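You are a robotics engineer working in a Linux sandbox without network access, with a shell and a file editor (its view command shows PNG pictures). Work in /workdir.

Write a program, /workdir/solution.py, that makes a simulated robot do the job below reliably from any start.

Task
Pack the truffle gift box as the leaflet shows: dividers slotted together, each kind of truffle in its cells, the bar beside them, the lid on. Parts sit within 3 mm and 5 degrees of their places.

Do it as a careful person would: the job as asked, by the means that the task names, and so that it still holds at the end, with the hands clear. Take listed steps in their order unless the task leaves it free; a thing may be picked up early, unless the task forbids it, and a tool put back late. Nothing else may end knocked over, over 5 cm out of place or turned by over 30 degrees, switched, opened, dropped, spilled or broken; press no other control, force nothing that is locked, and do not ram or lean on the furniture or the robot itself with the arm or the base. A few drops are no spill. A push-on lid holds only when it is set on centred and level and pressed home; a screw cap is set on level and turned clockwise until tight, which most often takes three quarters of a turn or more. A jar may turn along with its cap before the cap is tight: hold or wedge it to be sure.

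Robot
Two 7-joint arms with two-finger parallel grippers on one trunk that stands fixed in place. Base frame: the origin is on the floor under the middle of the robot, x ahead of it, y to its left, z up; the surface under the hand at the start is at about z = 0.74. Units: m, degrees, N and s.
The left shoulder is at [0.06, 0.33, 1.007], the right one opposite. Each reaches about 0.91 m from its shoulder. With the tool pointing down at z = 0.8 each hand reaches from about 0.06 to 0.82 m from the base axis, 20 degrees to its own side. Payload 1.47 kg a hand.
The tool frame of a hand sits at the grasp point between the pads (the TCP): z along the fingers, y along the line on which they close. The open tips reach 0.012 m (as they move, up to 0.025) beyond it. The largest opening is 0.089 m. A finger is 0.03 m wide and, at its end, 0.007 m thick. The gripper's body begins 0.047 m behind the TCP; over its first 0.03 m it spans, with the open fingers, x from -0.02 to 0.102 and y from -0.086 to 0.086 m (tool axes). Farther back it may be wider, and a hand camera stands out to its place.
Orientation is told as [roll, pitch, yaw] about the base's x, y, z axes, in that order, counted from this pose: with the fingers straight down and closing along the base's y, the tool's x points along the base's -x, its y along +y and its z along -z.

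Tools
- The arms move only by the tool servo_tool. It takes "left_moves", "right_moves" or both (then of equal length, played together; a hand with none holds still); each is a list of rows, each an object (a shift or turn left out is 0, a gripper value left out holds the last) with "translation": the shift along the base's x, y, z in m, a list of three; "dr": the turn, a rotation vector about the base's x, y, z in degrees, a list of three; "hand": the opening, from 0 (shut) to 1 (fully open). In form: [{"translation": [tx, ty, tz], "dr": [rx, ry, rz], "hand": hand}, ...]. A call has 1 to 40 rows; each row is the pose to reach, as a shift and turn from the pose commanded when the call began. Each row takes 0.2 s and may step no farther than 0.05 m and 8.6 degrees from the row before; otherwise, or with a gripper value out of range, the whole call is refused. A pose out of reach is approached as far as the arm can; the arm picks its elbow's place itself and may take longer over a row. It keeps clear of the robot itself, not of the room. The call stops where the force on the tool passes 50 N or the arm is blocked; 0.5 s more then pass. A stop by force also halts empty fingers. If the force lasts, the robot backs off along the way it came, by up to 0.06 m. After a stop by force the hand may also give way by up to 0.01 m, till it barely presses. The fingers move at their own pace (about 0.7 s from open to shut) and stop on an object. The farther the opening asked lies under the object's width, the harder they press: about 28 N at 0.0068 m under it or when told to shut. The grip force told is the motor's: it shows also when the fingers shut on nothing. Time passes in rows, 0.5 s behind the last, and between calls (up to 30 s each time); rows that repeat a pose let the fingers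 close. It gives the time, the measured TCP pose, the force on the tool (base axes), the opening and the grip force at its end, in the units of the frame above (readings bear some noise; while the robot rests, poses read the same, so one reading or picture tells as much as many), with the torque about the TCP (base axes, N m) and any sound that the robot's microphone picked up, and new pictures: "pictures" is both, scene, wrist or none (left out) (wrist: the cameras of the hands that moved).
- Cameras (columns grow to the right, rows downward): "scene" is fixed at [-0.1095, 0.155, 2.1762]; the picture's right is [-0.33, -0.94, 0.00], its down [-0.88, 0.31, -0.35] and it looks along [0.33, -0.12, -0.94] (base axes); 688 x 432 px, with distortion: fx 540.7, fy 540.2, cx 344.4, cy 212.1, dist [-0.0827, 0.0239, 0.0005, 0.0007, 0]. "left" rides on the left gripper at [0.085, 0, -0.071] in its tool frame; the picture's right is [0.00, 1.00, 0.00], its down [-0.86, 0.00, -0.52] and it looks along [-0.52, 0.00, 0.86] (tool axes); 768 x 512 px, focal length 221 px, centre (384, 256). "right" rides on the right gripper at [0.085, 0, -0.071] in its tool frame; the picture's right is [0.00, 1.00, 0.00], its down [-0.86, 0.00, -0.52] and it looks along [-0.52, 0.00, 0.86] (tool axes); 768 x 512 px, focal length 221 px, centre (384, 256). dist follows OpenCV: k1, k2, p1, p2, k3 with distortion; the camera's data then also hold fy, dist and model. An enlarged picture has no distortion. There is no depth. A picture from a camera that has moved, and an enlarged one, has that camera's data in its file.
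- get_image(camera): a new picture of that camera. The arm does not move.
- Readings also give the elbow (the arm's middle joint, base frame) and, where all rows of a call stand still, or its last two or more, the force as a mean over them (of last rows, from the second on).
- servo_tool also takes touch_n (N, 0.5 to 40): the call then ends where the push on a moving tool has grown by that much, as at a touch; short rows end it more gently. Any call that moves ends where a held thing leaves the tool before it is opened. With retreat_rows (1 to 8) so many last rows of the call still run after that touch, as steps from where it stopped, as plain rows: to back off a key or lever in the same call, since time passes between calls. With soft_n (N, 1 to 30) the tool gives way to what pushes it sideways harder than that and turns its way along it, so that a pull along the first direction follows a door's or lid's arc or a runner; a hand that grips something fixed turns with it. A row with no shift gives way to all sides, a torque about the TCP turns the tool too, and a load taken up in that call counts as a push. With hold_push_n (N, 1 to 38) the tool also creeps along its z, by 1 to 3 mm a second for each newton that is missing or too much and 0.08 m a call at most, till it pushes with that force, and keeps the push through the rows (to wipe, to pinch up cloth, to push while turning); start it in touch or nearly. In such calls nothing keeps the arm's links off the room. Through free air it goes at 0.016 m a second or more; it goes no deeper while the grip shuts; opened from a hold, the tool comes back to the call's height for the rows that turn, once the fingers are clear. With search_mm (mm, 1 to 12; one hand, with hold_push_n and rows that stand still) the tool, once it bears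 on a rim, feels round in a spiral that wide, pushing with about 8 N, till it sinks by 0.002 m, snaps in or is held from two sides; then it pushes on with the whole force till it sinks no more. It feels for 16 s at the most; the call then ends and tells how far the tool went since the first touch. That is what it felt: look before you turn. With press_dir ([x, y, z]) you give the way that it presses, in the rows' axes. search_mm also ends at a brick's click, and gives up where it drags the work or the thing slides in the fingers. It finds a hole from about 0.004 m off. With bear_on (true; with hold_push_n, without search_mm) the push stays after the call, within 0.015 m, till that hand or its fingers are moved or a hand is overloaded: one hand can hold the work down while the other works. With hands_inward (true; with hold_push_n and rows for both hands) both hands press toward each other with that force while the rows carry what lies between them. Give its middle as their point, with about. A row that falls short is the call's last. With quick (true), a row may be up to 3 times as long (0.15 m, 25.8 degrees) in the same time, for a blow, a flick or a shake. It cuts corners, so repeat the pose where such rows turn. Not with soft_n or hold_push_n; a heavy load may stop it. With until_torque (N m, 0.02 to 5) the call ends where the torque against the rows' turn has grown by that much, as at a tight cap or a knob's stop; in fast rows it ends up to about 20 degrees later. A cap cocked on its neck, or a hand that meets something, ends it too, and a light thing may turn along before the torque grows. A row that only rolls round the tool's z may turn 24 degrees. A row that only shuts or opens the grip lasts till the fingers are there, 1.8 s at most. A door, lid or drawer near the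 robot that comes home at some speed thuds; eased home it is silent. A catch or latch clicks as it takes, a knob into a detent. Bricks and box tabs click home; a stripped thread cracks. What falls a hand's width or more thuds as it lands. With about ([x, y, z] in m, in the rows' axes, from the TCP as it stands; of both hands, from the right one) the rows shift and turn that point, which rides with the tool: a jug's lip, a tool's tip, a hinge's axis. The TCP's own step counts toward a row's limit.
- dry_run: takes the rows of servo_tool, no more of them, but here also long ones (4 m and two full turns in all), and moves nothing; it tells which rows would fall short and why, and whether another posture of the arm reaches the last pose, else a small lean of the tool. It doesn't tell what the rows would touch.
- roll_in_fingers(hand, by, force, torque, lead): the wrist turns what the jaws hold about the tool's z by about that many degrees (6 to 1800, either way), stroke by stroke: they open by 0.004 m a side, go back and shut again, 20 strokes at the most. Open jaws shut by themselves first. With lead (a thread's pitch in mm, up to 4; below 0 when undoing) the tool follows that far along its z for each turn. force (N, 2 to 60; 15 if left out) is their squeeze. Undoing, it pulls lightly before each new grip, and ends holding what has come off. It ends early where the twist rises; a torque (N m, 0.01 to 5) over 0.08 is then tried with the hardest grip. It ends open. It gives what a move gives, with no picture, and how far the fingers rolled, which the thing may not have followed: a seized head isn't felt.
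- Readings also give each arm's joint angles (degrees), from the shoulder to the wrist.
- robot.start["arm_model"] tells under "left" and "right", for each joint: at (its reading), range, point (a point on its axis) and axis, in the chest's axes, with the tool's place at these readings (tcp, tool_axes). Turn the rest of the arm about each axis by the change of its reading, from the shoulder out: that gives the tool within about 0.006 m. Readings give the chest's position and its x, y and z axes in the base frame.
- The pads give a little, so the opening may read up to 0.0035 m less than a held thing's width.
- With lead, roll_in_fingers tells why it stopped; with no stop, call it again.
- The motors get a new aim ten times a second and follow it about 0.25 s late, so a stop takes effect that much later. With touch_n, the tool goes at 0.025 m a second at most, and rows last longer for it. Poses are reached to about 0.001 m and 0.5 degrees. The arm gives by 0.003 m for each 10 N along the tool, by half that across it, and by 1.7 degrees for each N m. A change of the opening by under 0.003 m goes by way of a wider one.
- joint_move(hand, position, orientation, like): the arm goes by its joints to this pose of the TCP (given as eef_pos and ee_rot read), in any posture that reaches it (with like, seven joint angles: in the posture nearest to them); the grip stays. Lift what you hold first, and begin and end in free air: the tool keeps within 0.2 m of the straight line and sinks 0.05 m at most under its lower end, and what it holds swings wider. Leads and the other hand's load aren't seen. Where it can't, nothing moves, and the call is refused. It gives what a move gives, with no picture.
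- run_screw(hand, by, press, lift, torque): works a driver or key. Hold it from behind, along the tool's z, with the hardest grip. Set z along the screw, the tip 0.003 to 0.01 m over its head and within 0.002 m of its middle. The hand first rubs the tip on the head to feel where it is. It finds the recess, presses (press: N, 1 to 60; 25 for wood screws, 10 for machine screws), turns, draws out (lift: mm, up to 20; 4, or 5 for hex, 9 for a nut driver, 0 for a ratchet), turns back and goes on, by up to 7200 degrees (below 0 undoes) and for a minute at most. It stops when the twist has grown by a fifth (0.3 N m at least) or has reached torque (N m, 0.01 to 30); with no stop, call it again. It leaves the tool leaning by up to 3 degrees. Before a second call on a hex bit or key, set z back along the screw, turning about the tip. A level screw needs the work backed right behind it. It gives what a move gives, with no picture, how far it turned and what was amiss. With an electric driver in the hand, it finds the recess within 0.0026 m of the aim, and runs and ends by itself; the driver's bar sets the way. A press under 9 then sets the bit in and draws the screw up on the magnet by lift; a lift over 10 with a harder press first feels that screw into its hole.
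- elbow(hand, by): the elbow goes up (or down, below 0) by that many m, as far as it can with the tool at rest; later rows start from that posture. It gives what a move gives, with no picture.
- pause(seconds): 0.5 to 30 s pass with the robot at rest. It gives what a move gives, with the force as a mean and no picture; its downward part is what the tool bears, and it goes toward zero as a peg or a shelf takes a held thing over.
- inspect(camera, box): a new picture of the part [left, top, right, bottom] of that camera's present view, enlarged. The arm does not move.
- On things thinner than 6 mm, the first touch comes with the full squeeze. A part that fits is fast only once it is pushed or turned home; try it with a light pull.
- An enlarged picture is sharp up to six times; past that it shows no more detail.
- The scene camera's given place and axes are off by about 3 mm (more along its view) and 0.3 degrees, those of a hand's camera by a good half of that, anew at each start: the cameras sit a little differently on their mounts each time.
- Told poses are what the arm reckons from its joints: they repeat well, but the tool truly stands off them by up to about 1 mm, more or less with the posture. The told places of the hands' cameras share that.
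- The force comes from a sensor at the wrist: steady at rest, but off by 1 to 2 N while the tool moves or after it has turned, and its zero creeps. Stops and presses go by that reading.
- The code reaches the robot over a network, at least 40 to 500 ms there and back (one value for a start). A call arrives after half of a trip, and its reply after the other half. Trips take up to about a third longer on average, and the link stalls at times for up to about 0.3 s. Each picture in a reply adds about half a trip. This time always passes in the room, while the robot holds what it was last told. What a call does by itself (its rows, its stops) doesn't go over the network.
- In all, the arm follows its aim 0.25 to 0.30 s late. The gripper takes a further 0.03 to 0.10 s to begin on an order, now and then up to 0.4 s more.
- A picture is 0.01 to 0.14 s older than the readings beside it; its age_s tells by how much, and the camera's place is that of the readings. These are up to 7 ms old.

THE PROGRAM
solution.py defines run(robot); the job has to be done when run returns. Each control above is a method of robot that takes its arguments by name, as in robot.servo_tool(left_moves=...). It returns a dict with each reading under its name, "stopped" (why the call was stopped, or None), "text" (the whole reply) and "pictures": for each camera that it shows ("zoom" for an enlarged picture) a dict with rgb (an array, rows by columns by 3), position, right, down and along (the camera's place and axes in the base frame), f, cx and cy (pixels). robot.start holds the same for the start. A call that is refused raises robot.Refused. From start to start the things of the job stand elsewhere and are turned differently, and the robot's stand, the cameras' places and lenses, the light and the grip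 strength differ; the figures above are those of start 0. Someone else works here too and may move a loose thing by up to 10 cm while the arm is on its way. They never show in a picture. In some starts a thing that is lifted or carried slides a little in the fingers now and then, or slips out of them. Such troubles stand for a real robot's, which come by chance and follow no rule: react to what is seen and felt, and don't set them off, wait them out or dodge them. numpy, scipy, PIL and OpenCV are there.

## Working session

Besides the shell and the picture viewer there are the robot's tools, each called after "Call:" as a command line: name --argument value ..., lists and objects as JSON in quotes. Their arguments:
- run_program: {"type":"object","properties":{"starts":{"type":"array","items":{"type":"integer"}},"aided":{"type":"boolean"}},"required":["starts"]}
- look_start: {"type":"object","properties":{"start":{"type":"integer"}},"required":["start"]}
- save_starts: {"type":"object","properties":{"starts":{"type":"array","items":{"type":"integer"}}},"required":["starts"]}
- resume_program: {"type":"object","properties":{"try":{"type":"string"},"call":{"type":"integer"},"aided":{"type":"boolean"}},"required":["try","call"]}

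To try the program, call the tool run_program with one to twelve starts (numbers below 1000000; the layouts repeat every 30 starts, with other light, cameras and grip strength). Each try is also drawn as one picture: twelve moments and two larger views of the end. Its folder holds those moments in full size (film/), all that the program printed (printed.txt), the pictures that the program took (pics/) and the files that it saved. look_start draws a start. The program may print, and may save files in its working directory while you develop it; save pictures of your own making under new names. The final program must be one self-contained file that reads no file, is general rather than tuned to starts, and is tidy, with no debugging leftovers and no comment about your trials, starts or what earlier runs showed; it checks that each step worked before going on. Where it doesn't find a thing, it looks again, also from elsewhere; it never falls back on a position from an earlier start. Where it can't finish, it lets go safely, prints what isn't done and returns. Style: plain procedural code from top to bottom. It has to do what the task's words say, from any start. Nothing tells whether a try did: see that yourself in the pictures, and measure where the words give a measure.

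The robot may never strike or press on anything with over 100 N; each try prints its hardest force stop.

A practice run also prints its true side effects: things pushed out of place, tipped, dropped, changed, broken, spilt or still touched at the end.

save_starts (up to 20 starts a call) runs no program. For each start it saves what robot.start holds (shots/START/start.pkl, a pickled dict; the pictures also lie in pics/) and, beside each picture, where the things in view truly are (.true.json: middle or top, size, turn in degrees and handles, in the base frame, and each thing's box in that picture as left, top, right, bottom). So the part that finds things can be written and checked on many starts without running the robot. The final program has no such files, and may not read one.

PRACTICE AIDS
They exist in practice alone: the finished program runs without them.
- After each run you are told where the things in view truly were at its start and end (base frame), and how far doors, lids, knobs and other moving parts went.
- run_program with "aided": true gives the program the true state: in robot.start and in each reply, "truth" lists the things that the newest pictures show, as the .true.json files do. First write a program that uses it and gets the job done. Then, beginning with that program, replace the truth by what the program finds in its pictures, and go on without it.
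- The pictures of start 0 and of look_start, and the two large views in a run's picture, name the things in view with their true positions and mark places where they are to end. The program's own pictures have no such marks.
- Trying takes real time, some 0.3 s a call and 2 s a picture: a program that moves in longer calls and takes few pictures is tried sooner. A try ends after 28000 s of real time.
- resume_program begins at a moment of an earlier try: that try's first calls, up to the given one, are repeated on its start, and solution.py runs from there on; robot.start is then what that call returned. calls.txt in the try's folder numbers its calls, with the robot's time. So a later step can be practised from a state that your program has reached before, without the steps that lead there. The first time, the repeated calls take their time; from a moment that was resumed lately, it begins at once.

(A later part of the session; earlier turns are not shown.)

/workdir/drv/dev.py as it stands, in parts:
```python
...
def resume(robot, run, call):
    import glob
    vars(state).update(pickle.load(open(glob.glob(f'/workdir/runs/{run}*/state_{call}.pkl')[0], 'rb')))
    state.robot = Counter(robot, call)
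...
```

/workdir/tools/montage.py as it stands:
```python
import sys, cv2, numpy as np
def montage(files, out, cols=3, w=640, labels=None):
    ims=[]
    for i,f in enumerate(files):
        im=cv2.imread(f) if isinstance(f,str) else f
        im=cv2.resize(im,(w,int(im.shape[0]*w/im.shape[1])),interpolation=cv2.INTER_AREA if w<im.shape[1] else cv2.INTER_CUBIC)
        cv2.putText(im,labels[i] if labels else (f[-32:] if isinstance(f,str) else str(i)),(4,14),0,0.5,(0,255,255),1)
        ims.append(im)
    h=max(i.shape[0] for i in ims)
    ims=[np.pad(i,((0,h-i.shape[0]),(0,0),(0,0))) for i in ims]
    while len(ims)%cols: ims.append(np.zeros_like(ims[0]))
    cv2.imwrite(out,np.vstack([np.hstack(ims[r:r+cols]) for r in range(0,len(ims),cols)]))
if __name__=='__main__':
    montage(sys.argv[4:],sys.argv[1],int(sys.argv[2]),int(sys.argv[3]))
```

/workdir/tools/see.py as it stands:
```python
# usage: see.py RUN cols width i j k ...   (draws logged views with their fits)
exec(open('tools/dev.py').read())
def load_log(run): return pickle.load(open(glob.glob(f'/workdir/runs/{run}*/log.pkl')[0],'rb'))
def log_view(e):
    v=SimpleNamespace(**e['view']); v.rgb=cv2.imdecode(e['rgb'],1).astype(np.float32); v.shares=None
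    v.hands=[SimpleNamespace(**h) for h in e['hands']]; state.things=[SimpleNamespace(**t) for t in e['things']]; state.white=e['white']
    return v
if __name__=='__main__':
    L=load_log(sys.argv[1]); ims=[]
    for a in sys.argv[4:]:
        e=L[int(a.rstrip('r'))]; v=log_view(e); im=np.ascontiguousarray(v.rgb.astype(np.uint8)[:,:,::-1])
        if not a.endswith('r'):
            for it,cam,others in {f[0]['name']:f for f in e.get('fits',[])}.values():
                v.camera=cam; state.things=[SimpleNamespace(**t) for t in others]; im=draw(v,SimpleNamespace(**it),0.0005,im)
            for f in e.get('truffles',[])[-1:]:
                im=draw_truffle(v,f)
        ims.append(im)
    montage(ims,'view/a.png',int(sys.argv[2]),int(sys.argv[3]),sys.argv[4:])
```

Call:
run_program --starts '[34,1,3,14,19,24,27]' --aided true

```text
start 34: the program ran to its end; ended at 1461 s after 1001 calls; force stops 0; side effects: none; picture: runs/038_start34/film.png
truly, at the start (base frame, m): gift box middle [0.431, 0.003, 0.753], turned -86.0 degrees; short card divider middle [0.544, 0.358, 0.755], turned -81.0 degrees; short card divider middle [0.577, 0.363, 0.755], turned -81.0 degrees; short card divider middle [0.61, 0.368, 0.755], turned -81.0 degrees; short card divider middle [0.642, 0.373, 0.755], turned -81.0 degrees; long card divider middle [0.675, 0.377, 0.755], turned -81.0 degrees; long card divider middle [0.708, 0.382, 0.755], turned -81.0 degrees; cocoa truffle middle [0.336, -0.194, 0.762], turned -125.0 degrees; cocoa truffle middle [0.434, -0.168, 0.762], turned 90.0 degrees; cocoa truffle middle [0.484, -0.183, 0.762], turned -92.0 degrees; coconut truffle middle [0.282, -0.278, 0.756], turned 129.0 degrees; coconut truffle middle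 [0.418, -0.245, 0.762], turned -92.0 degrees; coconut truffle middle [0.48, -0.235, 0.762], turned 36.0 degrees; pistachio truffle middle [0.295, -0.341, 0.756], turned -80.0 degrees; pistachio truffle middle [0.416, -0.309, 0.762], turned -92.0 degrees; pistachio truffle middle [0.484, -0.351, 0.762], turned -136.0 degrees
truly, at the end (base frame, m): gift box middle [0.433, 0.005, 0.753], turned -86.0 degrees; short card divider middle [0.429, 0.072, 0.755], turned -176.0 degrees; short card divider middle [0.433, 0.023, 0.755], turned -176.0 degrees; short card divider middle [0.436, -0.026, 0.755], turned -176.0 degrees; short card divider middle [0.439, -0.075, 0.755], turned -176.0 degrees; long card divider middle [0.458, 0.02, 0.755], turned -86.0 degrees; long card divider middle [0.409, 0.016, 0.755], turned -86.0 degrees; cocoa truffle middle [0.385, -0.005, 0.761], turned -106.0 degrees; cocoa truffle middle [0.43, 0.047, 0.761], turned 107.0 degrees; cocoa truffle middle [0.475, 0.099, 0.761], turned -70.0 degrees; coconut truffle middle [0.433, -0.001, 0.761], turned 164.0 degrees; coconut truffle middle [0.479, 0.05, 0.761], turned -70.0 degrees; coconut truffle middle [0.388, -0.054, 0.761], turned 48.0 degrees; pistachio truffle middle [0.379, 0.092, 0.761], turned -137.0 degrees; pistachio truffle middle [0.483, 0.001, 0.761], turned -71.0 degrees; pistachio truffle middle [0.438, -0.052, 0.761], turned -122.0 degrees
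The bar slipped out of the fingers.
The lid slipped out of the fingers.
all in

start 1: the program ran to its end; ended at 1374 s after 843 calls; force stops 0; side effects: none; picture: runs/038_start1/film.png
truly, at the start (base frame, m): gift box middle [0.511, 0.088, 0.753], turned -104.0 degrees; short card divider middle [0.621, 0.432, 0.755], turned -98.0 degrees; short card divider middle [0.653, 0.427, 0.755], turned -98.0 degrees; short card divider middle [0.686, 0.422, 0.755], turned -98.0 degrees; short card divider middle [0.719, 0.418, 0.755], turned -98.0 degrees; long card divider middle [0.751, 0.412, 0.755], turned -98.0 degrees; long card divider middle [0.784, 0.408, 0.755], turned -98.0 degrees; cocoa truffle middle [0.439, -0.106, 0.762], turned 143.0 degrees; cocoa truffle middle [0.505, -0.108, 0.762], turned 171.0 degrees; cocoa truffle middle [0.597, -0.111, 0.762], turned -72.0 degrees; coconut truffle middle [0.457, -0.212, 0.762], turned 78.0 degrees; coconut truffle middle [0.51, -0.2, 0.762], turned -89.0 degrees; coconut truffle middle [0.604, -0.217, 0.762], turned -8.0 degrees; pistachio truffle middle [0.437, -0.296, 0.762], turned 30.0 degrees; pistachio truffle middle [0.498, -0.267, 0.762], turned -148.0 degrees; pistachio truffle middle [0.61, -0.277, 0.762], turned -38.0 degrees
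truly, at the end (base frame, m): gift box middle [0.514, 0.086, 0.753], turned -104.0 degrees; short card divider middle [0.53, 0.151, 0.755], turned 166.0 degrees; short card divider middle [0.519, 0.103, 0.755], turned 166.0 degrees; short card divider middle [0.507, 0.056, 0.755], turned 166.0 degrees; short card divider middle [0.496, 0.008, 0.755], turned 166.0 degrees; long card divider middle [0.541, 0.093, 0.755], turned -104.0 degrees; long card divider middle [0.494, 0.104, 0.755], turned -104.0 degrees; cocoa truffle middle [0.524, 0.126, 0.761], turned 153.0 degrees; cocoa truffle middle [0.583, 0.163, 0.761], turned -178.0 degrees; cocoa truffle middle [0.465, 0.091, 0.761], turned -59.0 degrees; coconut truffle middle [0.572, 0.115, 0.761], turned 92.0 degrees; coconut truffle middle [0.512, 0.079, 0.761], turned -74.0 degrees; coconut truffle middle [0.453, 0.043, 0.761], turned 33.0 degrees; pistachio truffle middle [0.501, 0.031, 0.761], turned 44.0 degrees; pistachio truffle middle [0.561, 0.068, 0.761], turned -133.0 degrees; pistachio truffle middle [0.488, 0.185, 0.761], turned -27.0 degrees
The bar slipped out of the fingers.
The bar slipped out of the fingers.
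The lid slipped out of the fingers.
len
    raise Stuck(f'a fallen {item.name} is nowhere to be seen')
<run_path>.Stuck: a fallen lid is nowhere to be seen

start 3: the program ran to its end; ended at 1301 s after 956 calls; force stops 0; side effects: none; picture: runs/038_start3/film.png
truly, at the start (base frame, m): gift box middle [0.401, 0.095, 0.753], turned 3.0 degrees; short card divider middle [0.502, 0.406, 0.755], turned -89.0 degrees; short card divider middle [0.535, 0.406, 0.755], turned -89.0 degrees; short card divider middle [0.568, 0.407, 0.755], turned -89.0 degrees; short card divider middle [0.601, 0.408, 0.755], turned -89.0 degrees; long card divider middle [0.634, 0.408, 0.755], turned -89.0 degrees; long card divider middle [0.667, 0.409, 0.755], turned -89.0 degrees; cocoa truffle middle [0.34, -0.029, 0.756], turned -166.0 degrees; cocoa truffle middle [0.412, -0.104, 0.762], turned -175.0 degrees; cocoa truffle middle [0.469, -0.139, 0.762], turned -90.0 degrees; coconut truffle middle [0.348, -0.159, 0.762], turned -176.0 degrees; coconut truffle middle [0.405, -0.203, 0.762], turned -90.0 degrees; coconut truffle middle [0.469, -0.203, 0.762], turned -90.0 degrees; pistachio truffle middle [0.283, -0.312, 0.756], turned -50.0 degrees; pistachio truffle middle [0.364, -0.259, 0.762], turned 47.0 degrees; pistachio truffle middle [0.485, -0.272, 0.762], turned 100.0 degrees
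truly, at the end (base frame, m): gift box middle [0.399, 0.095, 0.753], turned 2.0 degrees; short card divider middle [0.332, 0.093, 0.755], turned -88.0 degrees; short card divider middle [0.381, 0.094, 0.755], turned -88.0 degrees; short card divider middle [0.43, 0.096, 0.755], turned -88.0 degrees; short card divider middle [0.479, 0.097, 0.755], turned -88.0 degrees; long card divider middle [0.386, 0.119, 0.755], turned 2.0 degrees; long card divider middle [0.387, 0.07, 0.755], turned 2.0 degrees; cocoa truffle middle [0.408, 0.046, 0.761], turned 137.0 degrees; cocoa truffle middle [0.358, 0.093, 0.761], turned -161.0 degrees; cocoa truffle middle [0.307, 0.14, 0.761], turned -73.0 degrees; coconut truffle middle [0.407, 0.094, 0.761], turned -146.0 degrees; coconut truffle middle [0.355, 0.143, 0.761], turned -151.0 degrees; coconut truffle middle [0.457, 0.048, 0.761], turned -133.0 degrees; pistachio truffle middle [0.311, 0.043, 0.761], turned -19.0 degrees; pistachio truffle middle [0.405, 0.144, 0.761], turned -28.0 degrees; pistachio truffle middle [0.455, 0.097, 0.761], turned 141.0 degrees
The bar slipped out of the fingers.
raise Stuck(f'the {item.name} cannot be brought to its place')
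<run_path>.Stuck: the bar cannot be brought to its place

start 14: the program ran to its end; ended at 1622 s after 988 calls; force stops 0; side effects: gb lid is still touched; picture: runs/038_start14/film.png
truly, at the start (base frame, m): gift box middle [0.389, 0.056, 0.753], turned 98.0 degrees; short card divider middle [0.518, 0.392, 0.755], turned -83.0 degrees; short card divider middle [0.551, 0.396, 0.755], turned -83.0 degrees; short card divider middle [0.583, 0.4, 0.755], turned -83.0 degrees; short card divider middle [0.616, 0.404, 0.755], turned -83.0 degrees; long card divider middle [0.649, 0.408, 0.755], turned -83.0 degrees; long card divider middle [0.682, 0.412, 0.755], turned -83.0 degrees; cocoa truffle middle [0.286, -0.156, 0.756], turned -70.0 degrees; cocoa truffle middle [0.411, -0.13, 0.762], turned 9.0 degrees; cocoa truffle middle [0.497, -0.15, 0.762], turned 39.0 degrees; coconut truffle middle [0.298, -0.227, 0.759], turned 105.0 degrees; coconut truffle middle [0.38, -0.208, 0.762], turned 143.0 degrees; coconut truffle middle [0.448, -0.214, 0.762], turned 172.0 degrees; pistachio truffle middle [0.277, -0.307, 0.756], turned -48.0 degrees; pistachio truffle middle [0.393, -0.271, 0.762], turned -102.0 degrees; pistachio truffle middle [0.558, -0.304, 0.756], turned -67.0 degrees
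truly, at the end (base frame, m): gift box middle [0.391, 0.052, 0.753], turned 99.0 degrees; short card divider middle [0.401, -0.014, 0.755], turned -171.0 degrees; short card divider middle [0.394, 0.035, 0.755], turned -171.0 degrees; short card divider middle [0.386, 0.083, 0.755], turned -171.0 degrees; short card divider middle [0.379, 0.132, 0.755], turned 9.0 degrees; long card divider middle [0.369, 0.037, 0.755], turned 99.0 degrees; long card divider middle [0.417, 0.044, 0.755], turned 99.0 degrees; cocoa truffle middle [0.438, 0.067, 0.761], turned -76.0 degrees; cocoa truffle middle [0.398, 0.01, 0.761], turned 39.0 degrees; cocoa truffle middle [0.36, -0.045, 0.761], turned 84.0 degrees; coconut truffle middle [0.39, 0.059, 0.761], turned 150.0 degrees; coconut truffle middle [0.432, 0.115, 0.761], turned -157.0 degrees; pistachio truffle middle [0.383, 0.107, 0.761], turned -37.0 degrees; raspberry truffle middle [0.446, 0.018, 0.761], turned 173.0 degrees; wrapped chocolate bar middle [0.376, 0.154, 0.759], turned 10.0 degrees; gift box lid middle [0.391, 0.052, 0.801], turned -81.0 degrees
The divider slipped out of the fingers.
The bar slipped out of the fingers.
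The lid slipped out of the fingers.
ise Stuck(f'the {item.name} cannot be lined up with the box')
<run_path>.Stuck: the lid cannot be lined up with the box

start 19: the program ran to its end; ended at 1504 s after 860 calls; force stops 0; side effects: none; picture: runs/038_start19/film.png
truly, at the start (base frame, m): gift box middle [0.546, 0.081, 0.753], turned 180.0 degrees; short card divider middle [0.647, 0.498, 0.755], turned -92.0 degrees; short card divider middle [0.68, 0.497, 0.755], turned -92.0 degrees; short card divider middle [0.713, 0.495, 0.755], turned -92.0 degrees; short card divider middle [0.746, 0.494, 0.755], turned -92.0 degrees; long card divider middle [0.779, 0.492, 0.755], turned -92.0 degrees; long card divider middle [0.812, 0.49, 0.755], turned -92.0 degrees; cocoa truffle middle [0.457, -0.058, 0.762], turned -64.0 degrees; cocoa truffle middle [0.542, -0.077, 0.762], turned -89.0 degrees; cocoa truffle middle [0.629, -0.073, 0.762], turned -129.0 degrees; coconut truffle middle [0.429, -0.146, 0.756], turned 143.0 degrees; coconut truffle middle [0.544, -0.141, 0.762], turned -89.0 degrees; coconut truffle middle [0.608, -0.139, 0.762], turned -89.0 degrees; pistachio truffle middle [0.529, -0.188, 0.762], turned 5.0 degrees; pistachio truffle middle [0.551, -0.245, 0.762], turned -6.0 degrees; pistachio truffle middle [0.644, -0.203, 0.762], turned -9.0 degrees
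truly, at the end (base frame, m): gift box middle [0.554, 0.08, 0.753], turned -180.0 degrees; short card divider middle [0.62, 0.08, 0.755], turned -90.0 degrees; short card divider middle [0.571, 0.08, 0.755], turned -90.0 degrees; short card divider middle [0.522, 0.079, 0.755], turned -90.0 degrees; short card divider middle [0.473, 0.079, 0.755], turned -90.0 degrees; long card divider middle [0.566, 0.055, 0.755], turned -180.0 degrees; long card divider middle [0.566, 0.104, 0.755], turned -179.0 degrees; cocoa truffle middle [0.596, 0.08, 0.761], turned -46.0 degrees; cocoa truffle middle [0.646, 0.031, 0.761], turned -76.0 degrees; cocoa truffle middle [0.548, 0.129, 0.761], turned -135.0 degrees; coconut truffle middle [0.498, 0.129, 0.761], turned 81.0 degrees; coconut truffle middle [0.597, 0.031, 0.761], turned -148.0 degrees; coconut truffle middle [0.547, 0.08, 0.761], turned -44.0 degrees; pistachio truffle middle [0.547, 0.031, 0.761], turned -54.0 degrees; pistachio truffle middle [0.498, 0.08, 0.761], turned 22.0 degrees; pistachio truffle middle [0.645, 0.129, 0.761], turned 39.0 degrees
The bar slipped out of the fingers.
The lid slipped out of the fingers.
all in

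start 24: the program ran to its end; ended at 1080 s after 780 calls; force stops 0; side effects: none; picture: runs/038_start24/film.png
truly, at the start (base frame, m): gift box middle [0.468, 0.068, 0.753], turned -83.0 degrees; short card divider middle [0.585, 0.418, 0.755], turned -96.0 degrees; short card divider middle [0.618, 0.415, 0.755], turned -96.0 degrees; short card divider middle [0.651, 0.411, 0.755], turned -96.0 degrees; short card divider middle [0.684, 0.407, 0.755], turned -96.0 degrees; long card divider middle [0.716, 0.403, 0.755], turned -96.0 degrees; long card divider middle [0.749, 0.399, 0.755], turned -96.0 degrees; cocoa truffle middle [0.386, -0.113, 0.762], turned 171.0 degrees; cocoa truffle middle [0.495, -0.14, 0.762], turned -2.0 degrees; cocoa truffle middle [0.55, -0.126, 0.762], turned 117.0 degrees; coconut truffle middle [0.426, -0.201, 0.762], turned -46.0 degrees; coconut truffle middle [0.494, -0.195, 0.762], turned -62.0 degrees; coconut truffle middle [0.585, -0.198, 0.759], turned 137.0 degrees; pistachio truffle middle [0.383, -0.268, 0.762], turned 74.0 degrees; pistachio truffle middle [0.468, -0.259, 0.762], turned -94.0 degrees; pistachio truffle middle [0.547, -0.275, 0.762], turned -46.0 degrees
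truly, at the end (base frame, m): gift box middle [0.469, 0.067, 0.753], turned -82.0 degrees; short card divider middle [0.46, 0.133, 0.755], turned -172.0 degrees; short card divider middle [0.467, 0.084, 0.755], turned -172.0 degrees; short card divider middle [0.474, 0.036, 0.755], turned -172.0 degrees; short card divider middle [0.481, -0.013, 0.755], turned -172.0 degrees; long card divider middle [0.492, 0.082, 0.755], turned -82.0 degrees; long card divider middle [0.444, 0.076, 0.755], turned -82.0 degrees; cocoa truffle middle [0.422, 0.052, 0.761], turned -175.0 degrees; cocoa truffle middle [0.505, 0.163, 0.761], turned 16.0 degrees; cocoa truffle middle [0.463, 0.108, 0.761], turned 144.0 degrees; coconut truffle middle [0.47, 0.059, 0.761], turned -34.0 degrees; coconut truffle middle [0.512, 0.115, 0.761], turned -45.0 degrees; coconut truffle middle [0.429, 0.004, 0.761], turned 145.0 degrees; pistachio truffle middle [0.408, 0.15, 0.761], turned 18.0 degrees; pistachio truffle middle [0.519, 0.066, 0.761], turned -68.0 degrees; pistachio truffle middle [0.477, 0.012, 0.761], turned -14.0 degrees
The divider slipped out of the fingers.
The bar slipped out of the fingers.
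The lid slipped out of the fingers.
len
    raise Stuck(f'a fallen {item.name} is nowhere to be seen')
<run_path>.Stuck: a fallen lid is nowhere to be seen

start 27: the program ran to its end; ended at 1708 s after 1241 calls; force stops 0; side effects: none; picture: runs/038_start27/film.png
truly, at the start (base frame, m): gift box middle [0.487, 0.123, 0.753], turned -83.0 degrees; short card divider middle [0.637, 0.509, 0.755], turned -105.0 degrees; short card divider middle [0.669, 0.501, 0.755], turned -105.0 degrees; short card divider middle [0.701, 0.493, 0.755], turned -105.0 degrees; short card divider middle [0.733, 0.484, 0.755], turned -105.0 degrees; long card divider middle [0.764, 0.475, 0.755], turned -105.0 degrees; long card divider middle [0.796, 0.467, 0.755], turned -105.0 degrees; cocoa truffle middle [0.443, -0.082, 0.762], turned -138.0 degrees; cocoa truffle middle [0.519, -0.091, 0.762], turned -90.0 degrees; cocoa truffle middle [0.591, -0.055, 0.762], turned 129.0 degrees; coconut truffle middle [0.456, -0.156, 0.762], turned -90.0 degrees; coconut truffle middle [0.52, -0.155, 0.762], turned -90.0 degrees; coconut truffle middle [0.581, -0.115, 0.762], turned -85.0 degrees; pistachio truffle middle [0.383, -0.226, 0.756], turned 95.0 degrees; pistachio truffle middle [0.532, -0.227, 0.762], turned 26.0 degrees; pistachio truffle middle [0.584, -0.219, 0.762], turned -90.0 degrees
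truly, at the end (base frame, m): gift box middle [0.49, 0.122, 0.753], turned -83.0 degrees; short card divider middle [0.482, 0.189, 0.755], turned -173.0 degrees; short card divider middle [0.488, 0.14, 0.755], turned -173.0 degrees; short card divider middle [0.494, 0.091, 0.755], turned -173.0 degrees; short card divider middle [0.5, 0.043, 0.755], turned -173.0 degrees; long card divider middle [0.513, 0.138, 0.755], turned -83.0 degrees; long card divider middle [0.464, 0.132, 0.755], turned -83.0 degrees; cocoa truffle middle [0.441, 0.11, 0.761], turned -104.0 degrees; cocoa truffle middle [0.528, 0.219, 0.761], turned -62.0 degrees; cocoa truffle middle [0.485, 0.164, 0.761], turned 172.0 degrees; coconut truffle middle [0.534, 0.17, 0.761], turned -68.0 degrees; coconut truffle middle [0.448, 0.06, 0.761], turned -65.0 degrees; coconut truffle middle [0.491, 0.116, 0.761], turned -38.0 degrees; pistachio truffle middle [0.43, 0.206, 0.761], turned -154.0 degrees; pistachio truffle middle [0.54, 0.121, 0.761], turned 53.0 degrees; pistachio truffle middle [0.497, 0.068, 0.761], turned -62.0 degrees
The divider slipped out of the fingers.
The bar slipped out of the fingers.
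The lid slipped out of the fingers.
all in
```

```bash
cd /workdir; for s in 1 24 14; do echo == $s; awk '/> close_lid/{p=1} p' runs/038_start$s/notes.txt | grep -v '^ *File\|^    [a-z]\|Traceback\|\^\^' | cut -c1-130 | head -42; done
```

```text
== 1
 766 1235.5 > close_lid
 766 1235.5 > put_in left lid <function pick_lid a <function pick_falle <function dropping.< j [20, -30, -31, 115, -15, 91, 82]
 768 1241.9 > locate lid left
 774 1254.5   fit lid [189, 190] 0.95 (-0.2 0.6 -0.1 | -0.0 0.1 -0.6)
 777 1262.8     take_posture -> True [-24. -24.   0. 115.  -0.  89.  67.]
 779 1268.9     approach -> (0.0 0.0 66.0 | 0.0 180.0 0.0)
 780 1268.9   fit lid [191] 0.79 (0.1 -0.2 0.5 | 0.0 -0.2 0.2)
 782 1272.9     lower -> -0.0001 F [-0.1 -0.2 -0.1] w 0.0475 0.0
 783 1274.8     set_fingers -> 0.0340 F [0.  0.2 1.5] w 0.034 28.0
 783 1274.8     grasp -> True
 790 1289.4     set_fingers -> 0.0540 F [0.  0.2 0. ] w 0.054 0.1
 790 1289.4 LET FALL at (513.5 90.6 785.2 | 0.1 -0.1 75.2)
 790 1289.4 !! DROPPED lid (499.6 240.8 762.8 | 0.1 -0.1 75.2)
 790 1289.4 !! > find_fallen left lid j [20, 16, 8, 116, -4, 47, -74]
 798 1306.7   colour lid [193, 194] 0.20 (680.6 56.5 782.0 | 18.3 -27.2 -98.9)
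 798 1306.7 > survey 0
 815 1330.2   colour lid [195, 196, 197, 198, 199] 0.33 (666.0 58.6 785.5 | 10.9 -18.7 -103.2)
 826 1351.7   colour lid [200, 201, 202] 0.00 (821.4 167.9 781.0 | -16.6 -7.1 37.1)
 826 1351.7 > survey -0.0600
 843 1373.8   colour lid [203, 204, 205, 206, 207] 0.08 (709.3 81.0 799.0 | -4.8 -18.9 -74.5)
<run_path>.Stuck: a fallen lid is nowhere to be seen
== 24
 710  969.0 > close_lid
 710  969.0 > put_in left lid <function pick_lid a <function pick_falle <function dropping.< j [34, -35, -39, 114, -22, 94, 89]
 712  975.9 > locate lid left
 719  993.5   fit lid [171, 172] 0.84 (-1.7 0.3 -0.7 | -0.1 0.1 -1.7)
 721  996.9     approach -> (0.0 0.0 66.0 | 180.0 -0.0 0.0)
 722  996.9   fit lid [173] 0.81 (1.3 0.4 0.8 | -0.0 0.0 0.1)
 724 1000.1     lower -> 0.0002 F [0.1 0.6 0.3] w 0.0469 0.2
 725 1001.3     set_fingers -> 0.0341 F [-0.1  0.3  0.1] w 0.0341 27.9
 725 1001.3     grasp -> True
 732 1014.6     set_fingers -> 0.0539 F [-0.1 -0.1  0.1] w 0.0539 0.1
 732 1014.6 LET FALL at (466.3 104.4 785.3 | -0.4 -0.3 97.8)
 732 1014.6 !! DROPPED lid (451.8 250.5 762.7 | -0.4 -0.3 97.8)
 732 1014.6 !! > find_fallen left lid j [39, 8, -10, 128, 1, 43, 126]
 741 1032.7   colour lid [175, 176] 0.24 (629.0 65.4 797.5 | 12.6 -30.6 -83.6)
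 741 1032.7 > survey 0
 747 1046.2     take_posture -> True [-24. -24.   0. 115.  -0.  89.  66.]
 761 1059.3   colour lid [177, 178, 179, 180, 181] 0.00 (710.1 102.4 844.7 | -11.7 -7.8 73.6)
 763 1065.3 > survey -0.0600
 780 1080.2   colour lid [182, 183, 184, 185, 186] 0.14 (678.1 39.6 774.8 | 11.4 -2.7 -24.5)
<run_path>.Stuck: a fallen lid is nowhere to be seen
== 14
 913 1485.4 > close_lid
 913 1485.4 > put_in left lid <function pick_lid a <function pick_falle <function dropping.< j [-24, -24, 0, 115, 0, 89, 66]
 915 1492.8 > locate lid left
 921 1506.7   fit lid [208, 209] 0.95 (-1.3 3.0 0.9 | -0.1 -0.0 0.4)
 923 1510.0     approach -> (0.0 0.0 66.0 | 127.3 -127.3 -0.0)
 924 1510.0   fit lid [210] 0.80 (0.7 0.7 -0.5 | 0.1 0.1 -0.0)
 926 1514.1     lower -> -0.0001 F [-0.2  0.2  0.2] w 0.0473 0.1
 927 1515.7     set_fingers -> 0.0340 F [-0.3 -0.1  1.2] w 0.034 27.9
 927 1515.7     grasp -> True
 934 1531.6     set_fingers -> 0.0536 F [0.2 0.3 0.2] w 0.0536 0.1
 934 1531.6 LET FALL at (397.6 53.7 785.3 | -0.1 -0.4 104.9)
 934 1531.6 !! DROPPED lid (393.4 199.7 762.8 | -0.1 -0.4 104.9)
 934 1531.6 !! > find_fallen left lid j [30, 3, 10, 134, -1, 43, 56]
 942 1549.7   colour lid [212, 213] 0.65 (397.4 40.8 779.8 | -17.4 10.4 99.5)
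 948 1565.0     take_posture -> True [-23. -24.  -0. 115.   0.  89.  66.]
 954 1575.9   colour lid [214, 215, 216] 1.11 (396.5 53.5 767.0 | -0.7 -0.2 104.5)
 954 1575.9   fit lid [214, 215, 216] 0.89 (-0.5 -0.0 0.4 | 0.5 -0.3 -0.1)
 956 1580.6     approach -> (0.0 0.0 66.0 | 127.3 127.3 0.0)
 957 1580.6   fit lid [217] 0.85 (0.1 0.4 -0.1 | -0.1 -0.1 -0.0)
 959 1584.6     lower -> -0.0004 F [ 0.   0.1 -0.1] w 0.0468 0.0
 960 1586.0     set_fingers -> 0.0340 F [ 0.4 -0.4  0.2] w 0.034 27.6
 960 1586.0     grasp -> True
 968 1598.1   fit box [219, 220] 0.73 (-0.5 0.1 0.3 | 0.1 0.0 0.0)
 968 1598.1   fit lid [219, 220] 0.37 (-3.5 1.7 -2.4 | -0.5 4.1 -0.6)
 972 1602.8   fit box [221, 222] 0.72 (-0.3 0.1 -0.1 | -0.0 0.1 -0.0)
 972 1602.8   fit lid [221, 222] 0.38 (-3.4 1.7 -2.8 | -0.5 4.0 -0.7)
 976 1607.3   fit box [223, 224] 0.73 (0.0 -0.0 -0.0 | 0.0 -0.0 0.0)
 976 1607.3   fit lid [223, 224] 0.37 (-3.4 1.7 -2.8 | -0.5 4.0 -0.7)
 980 1611.8   fit box [225, 226] 0.73 (-0.0 0.0 0.1 | -0.0 -0.0 -0.0)
 980 1611.8   fit lid [225, 226] 0.37 (-3.4 1.7 -2.9 | -0.5 4.0 -0.7)
 984 1616.5   fit box [227, 228] 0.72 (0.0 -0.0 -0.0 | 0.0 0.0 -0.0)
 984 1616.5   fit lid [227, 228] 0.37 (-3.4 1.7 -2.8 | -0.5 4.0 -0.7)
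 988 1621.1   fit box [229, 230] 0.72 (0.0 -0.0 -0.0 | 0.0 -0.0 0.0)
 988 1621.1   fit lid [229, 230] 0.37 (-3.4 1.7 -2.9 | -0.5 4.0 -0.7)
<run_path>.Stuck: the lid cannot be lined up with the box
```

```bash
cd /workdir; python3 tools/see.py 038_start1 4 460 193r 194r 196r 199r; cp view/a.png view/b1.png; python3 tools/see.py 038_start24 4 460 175r 176r 178r 181r; cp view/a.png view/b2.png; python3 tools/see.py 038_start14 4 460 214 217 219 220; python3 - <<'E'
from PIL import Image
ims=[Image.open(f'/workdir/view/{n}.png') for n in ('b1','b2','a')]
o=Image.new('RGB',(ims[0].width,sum(i.height for i in ims)));y=0
for i in ims:o.paste(i,(0,y));y+=i.height
o.save('/workdir/view/a.png')
E
cat tools/fallen.py
```

```text
# usage: fallen.py RUN name  -> replays the logged near views of find_fallen
exec(open('tools/see.py').read().split("if __name__")[0])
import re
def wire(v,item,im,col):
    C=project(v,apply(item.frame,corners_of([np.r_[np.c_[corners_of(item.blocks[:8]).min(0),corners_of(item.blocks[:8]).max(0)].ravel(),0]])))
    for a in range(8):
        for b in (1,2,4):
            if not a&b: cv2.line(im,tuple(C[a].round().astype(int)),tuple(C[a|b].round().astype(int)),col,1,cv2.LINE_AA)
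    if hasattr(item,'signs'):
        for u in project(v,apply(item.frame,item.signs[::20])): cv2.circle(im,tuple(u.round().astype(int)),3,(255,255,0),-1)
ims=[];labels=[]
name=sys.argv[1]
for run in sys.argv[2:]:
    L=load_log(run); state.mount={h:np.eye(4) for h in HANDS}
    prev=None
    for line in open(f'runs/{run}/notes.txt'):
        m=re.search(r'colour %s \[(.*)\]'%name,line)
        if not m: continue
        idx=[int(i) for i in m.group(1).split(',')]
        V=[log_view(L[i]) for i in idx]
        state.box=named('box')[0]
        item=SimpleNamespace(**[f[0] for f in L[idx[0]]['fits'] if f[0]['name']==name][0])
        item.frame=prev if len(idx)==3 else shift(0.3,0,1.5)
        q=fit_colour(V,item); prev=item.frame.copy()
        out='%s %s %.2f'%(run[4:],idx[0],q)
        if len(idx)==3:
            f=item.frame.copy(); it0=thing('',f,item.blocks)
            e=fit_lit(V,item,SPREAD*[3,3,3,8,4,4],0.006)
            out+=' fit %.2f moved %.1f %.1f'%(e,1000*difference(f@shift(z=0.0135),item.frame@shift(z=0.0135))[0],difference(f,item.frame)[1])
            if name!='lid': out+=' '+str(turn_right_way(V,item).round(2))
            out+=' low %.1f roll %.0f'%(1000*(extent_of(item)[:,2].min()-TABLE),tilt_of(item.frame[:3,2]))
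            for v in V[1:]:
                im=np.ascontiguousarray(v.rgb.astype(np.uint8)[:,:,::-1]); wire(v,it0,im,(255,0,0)); wire(v,item,im,(0,255,0)); ims.append(im); labels.append(str(idx[0]))
        if len(idx)==3 or name=='lid': print(out,(1000*extent_of(item).mean(0)).round(0))
pickle.dump((ims,labels),open('/tmp/ims.pkl','wb'))
montage(ims[:24],'view/a.png',6,330,labels[:24])
```

View /workdir/view/a.png

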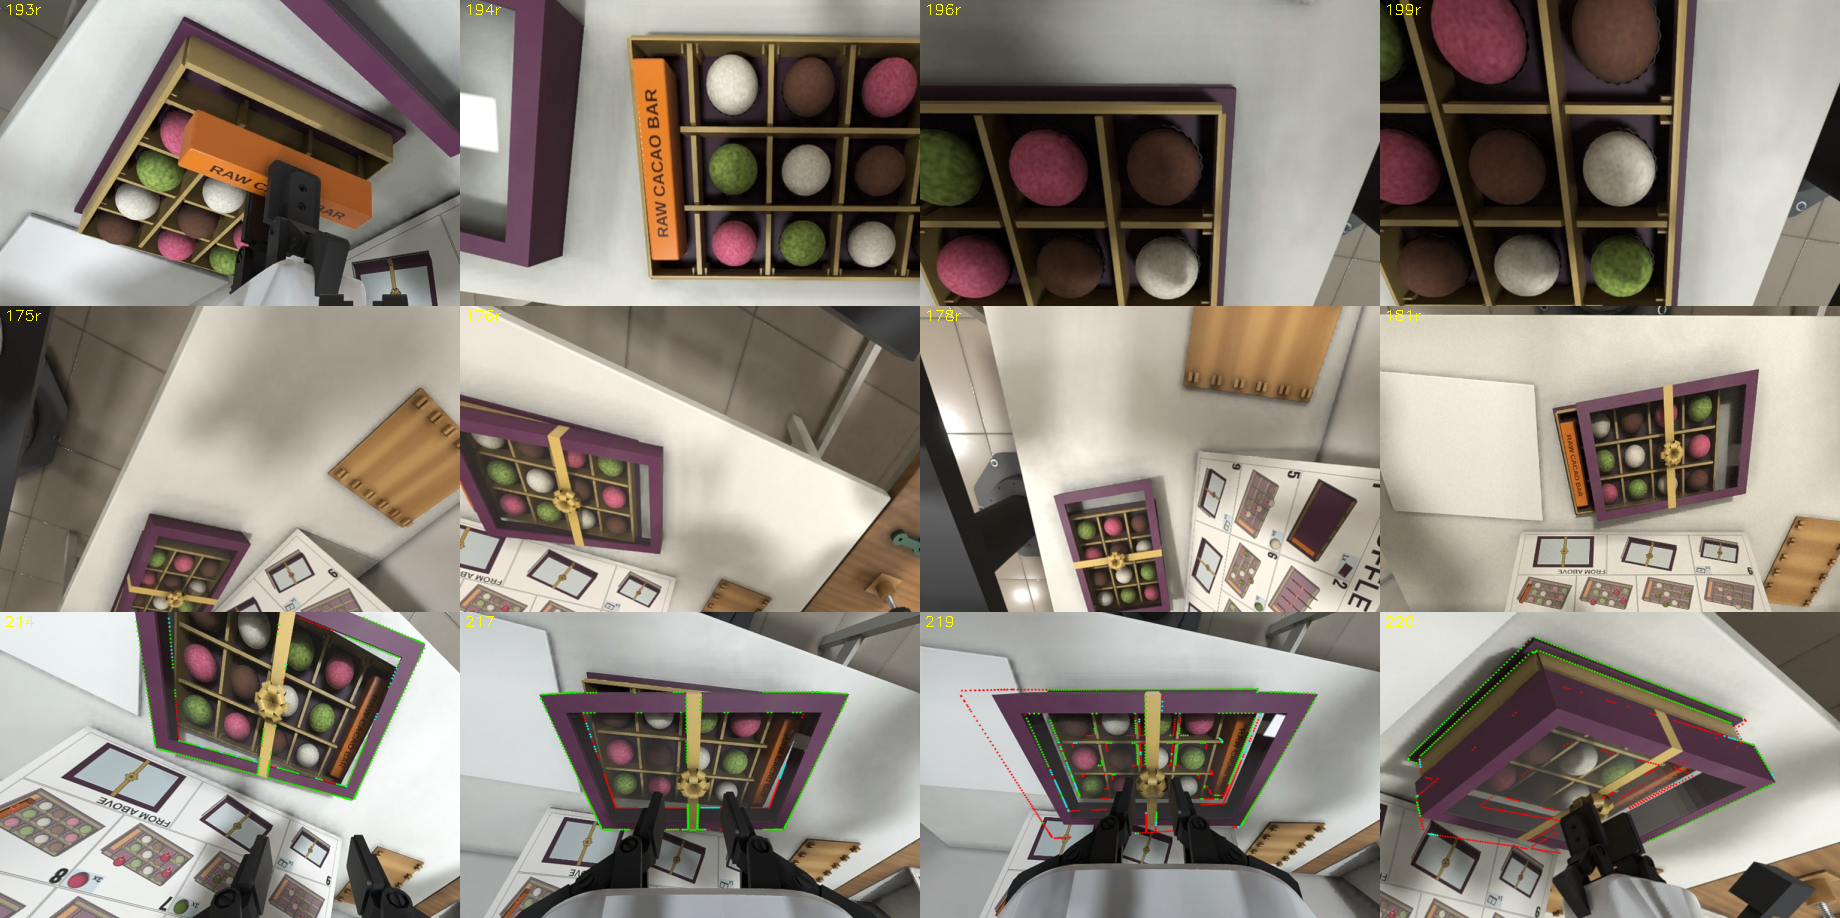

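```bash
cd /workdir; sed -i "s#glob.glob(f'/workdir/runs/{run}\*/log.pkl')\[0\]#sorted(glob.glob(f'/workdir/runs/{run}*/log.pkl'),key=len)[0]#" tools/see.py; sed -i "s#glob.glob(f'/workdir/runs/{run}\*/state_{call}.pkl')\[0\]#sorted(glob.glob(f'/workdir/runs/{run}*/state_{call}.pkl'), key=len)[0]#" drv/dev.py; grep -l 'colour lid' runs/*/notes.txt; python3 tools/fallen.py lid $(grep -l 'colour lid' runs/*/notes.txt | cut -d/ -f2) 2>&1 | tail -40
```

```text
runs/030_start12/notes.txt
runs/038_start1/notes.txt
runs/038_start14/notes.txt
runs/038_start19/notes.txt
runs/038_start24/notes.txt
runs/038_start27/notes.txt
runs/038_start34/notes.txt
start12 72 1.14 [515. 354. 773.]
start12 74 2.02 fit 0.91 moved 0.9 0.4 low -0.8 roll 5 [513. 354. 775.]
start12 77 1.59 [512. 354. 774.]
start12 82 1.73 fit 0.91 moved 0.7 0.3 low -0.5 roll 5 [512. 353. 775.]
start12 85 1.52 [514. 353. 769.]
start12 90 1.72 fit 0.91 moved 0.8 0.4 low -0.4 roll 5 [512. 353. 775.]
start12 94 1.16 [487. 369. 768.]
start12 96 1.62 fit 0.86 moved 1.0 0.7 low -0.2 roll 0 [486. 368. 768.]
start12 99 1.55 [486. 368. 768.]
start12 104 1.63 fit 0.92 moved 0.7 0.2 low -0.5 roll 0 [486. 368. 768.]
start12 107 1.42 [486. 368. 768.]
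start12 112 1.65 fit 0.92 moved 0.5 0.1 low -0.5 roll 0 [486. 368. 768.]
start1 193 0.20 [652.  63. 823.]
start1 195 0.00 [ 340.    5. 1490.]
start1 200 0.00 fit 0.00 moved 0.0 0.0 low 694.0 roll 14 [ 325.    7. 1497.]
start1 203 0.24 [655.  57. 809.]
start14 212 0.65 [395.  49. 810.]
start14 214 1.18 fit 0.87 moved 0.6 0.4 low 27.3 roll 0 [397.  53. 796.]
start19 186 0.40 [549. 101. 795.]
start19 188 0.84 fit 0.89 moved 0.6 0.5 low 3.9 roll 9 [543. 102. 793.]
start24 175 0.30 [618. 133. 802.]
start24 177 0.00 [ 336.    4. 1535.]
start24 182 0.18 [662.  36. 835.]
start27 262 0.89 [493. 355. 780.]
start27 264 1.39 fit 0.90 moved 0.8 0.4 low 0.3 roll 6 [493. 355. 782.]
start34 219 0.54 [430.  43. 811.]
start34 221 0.26 fit 0.17 moved 7.9 7.5 low -0.2 roll 19 [574.  55. 807.]
```

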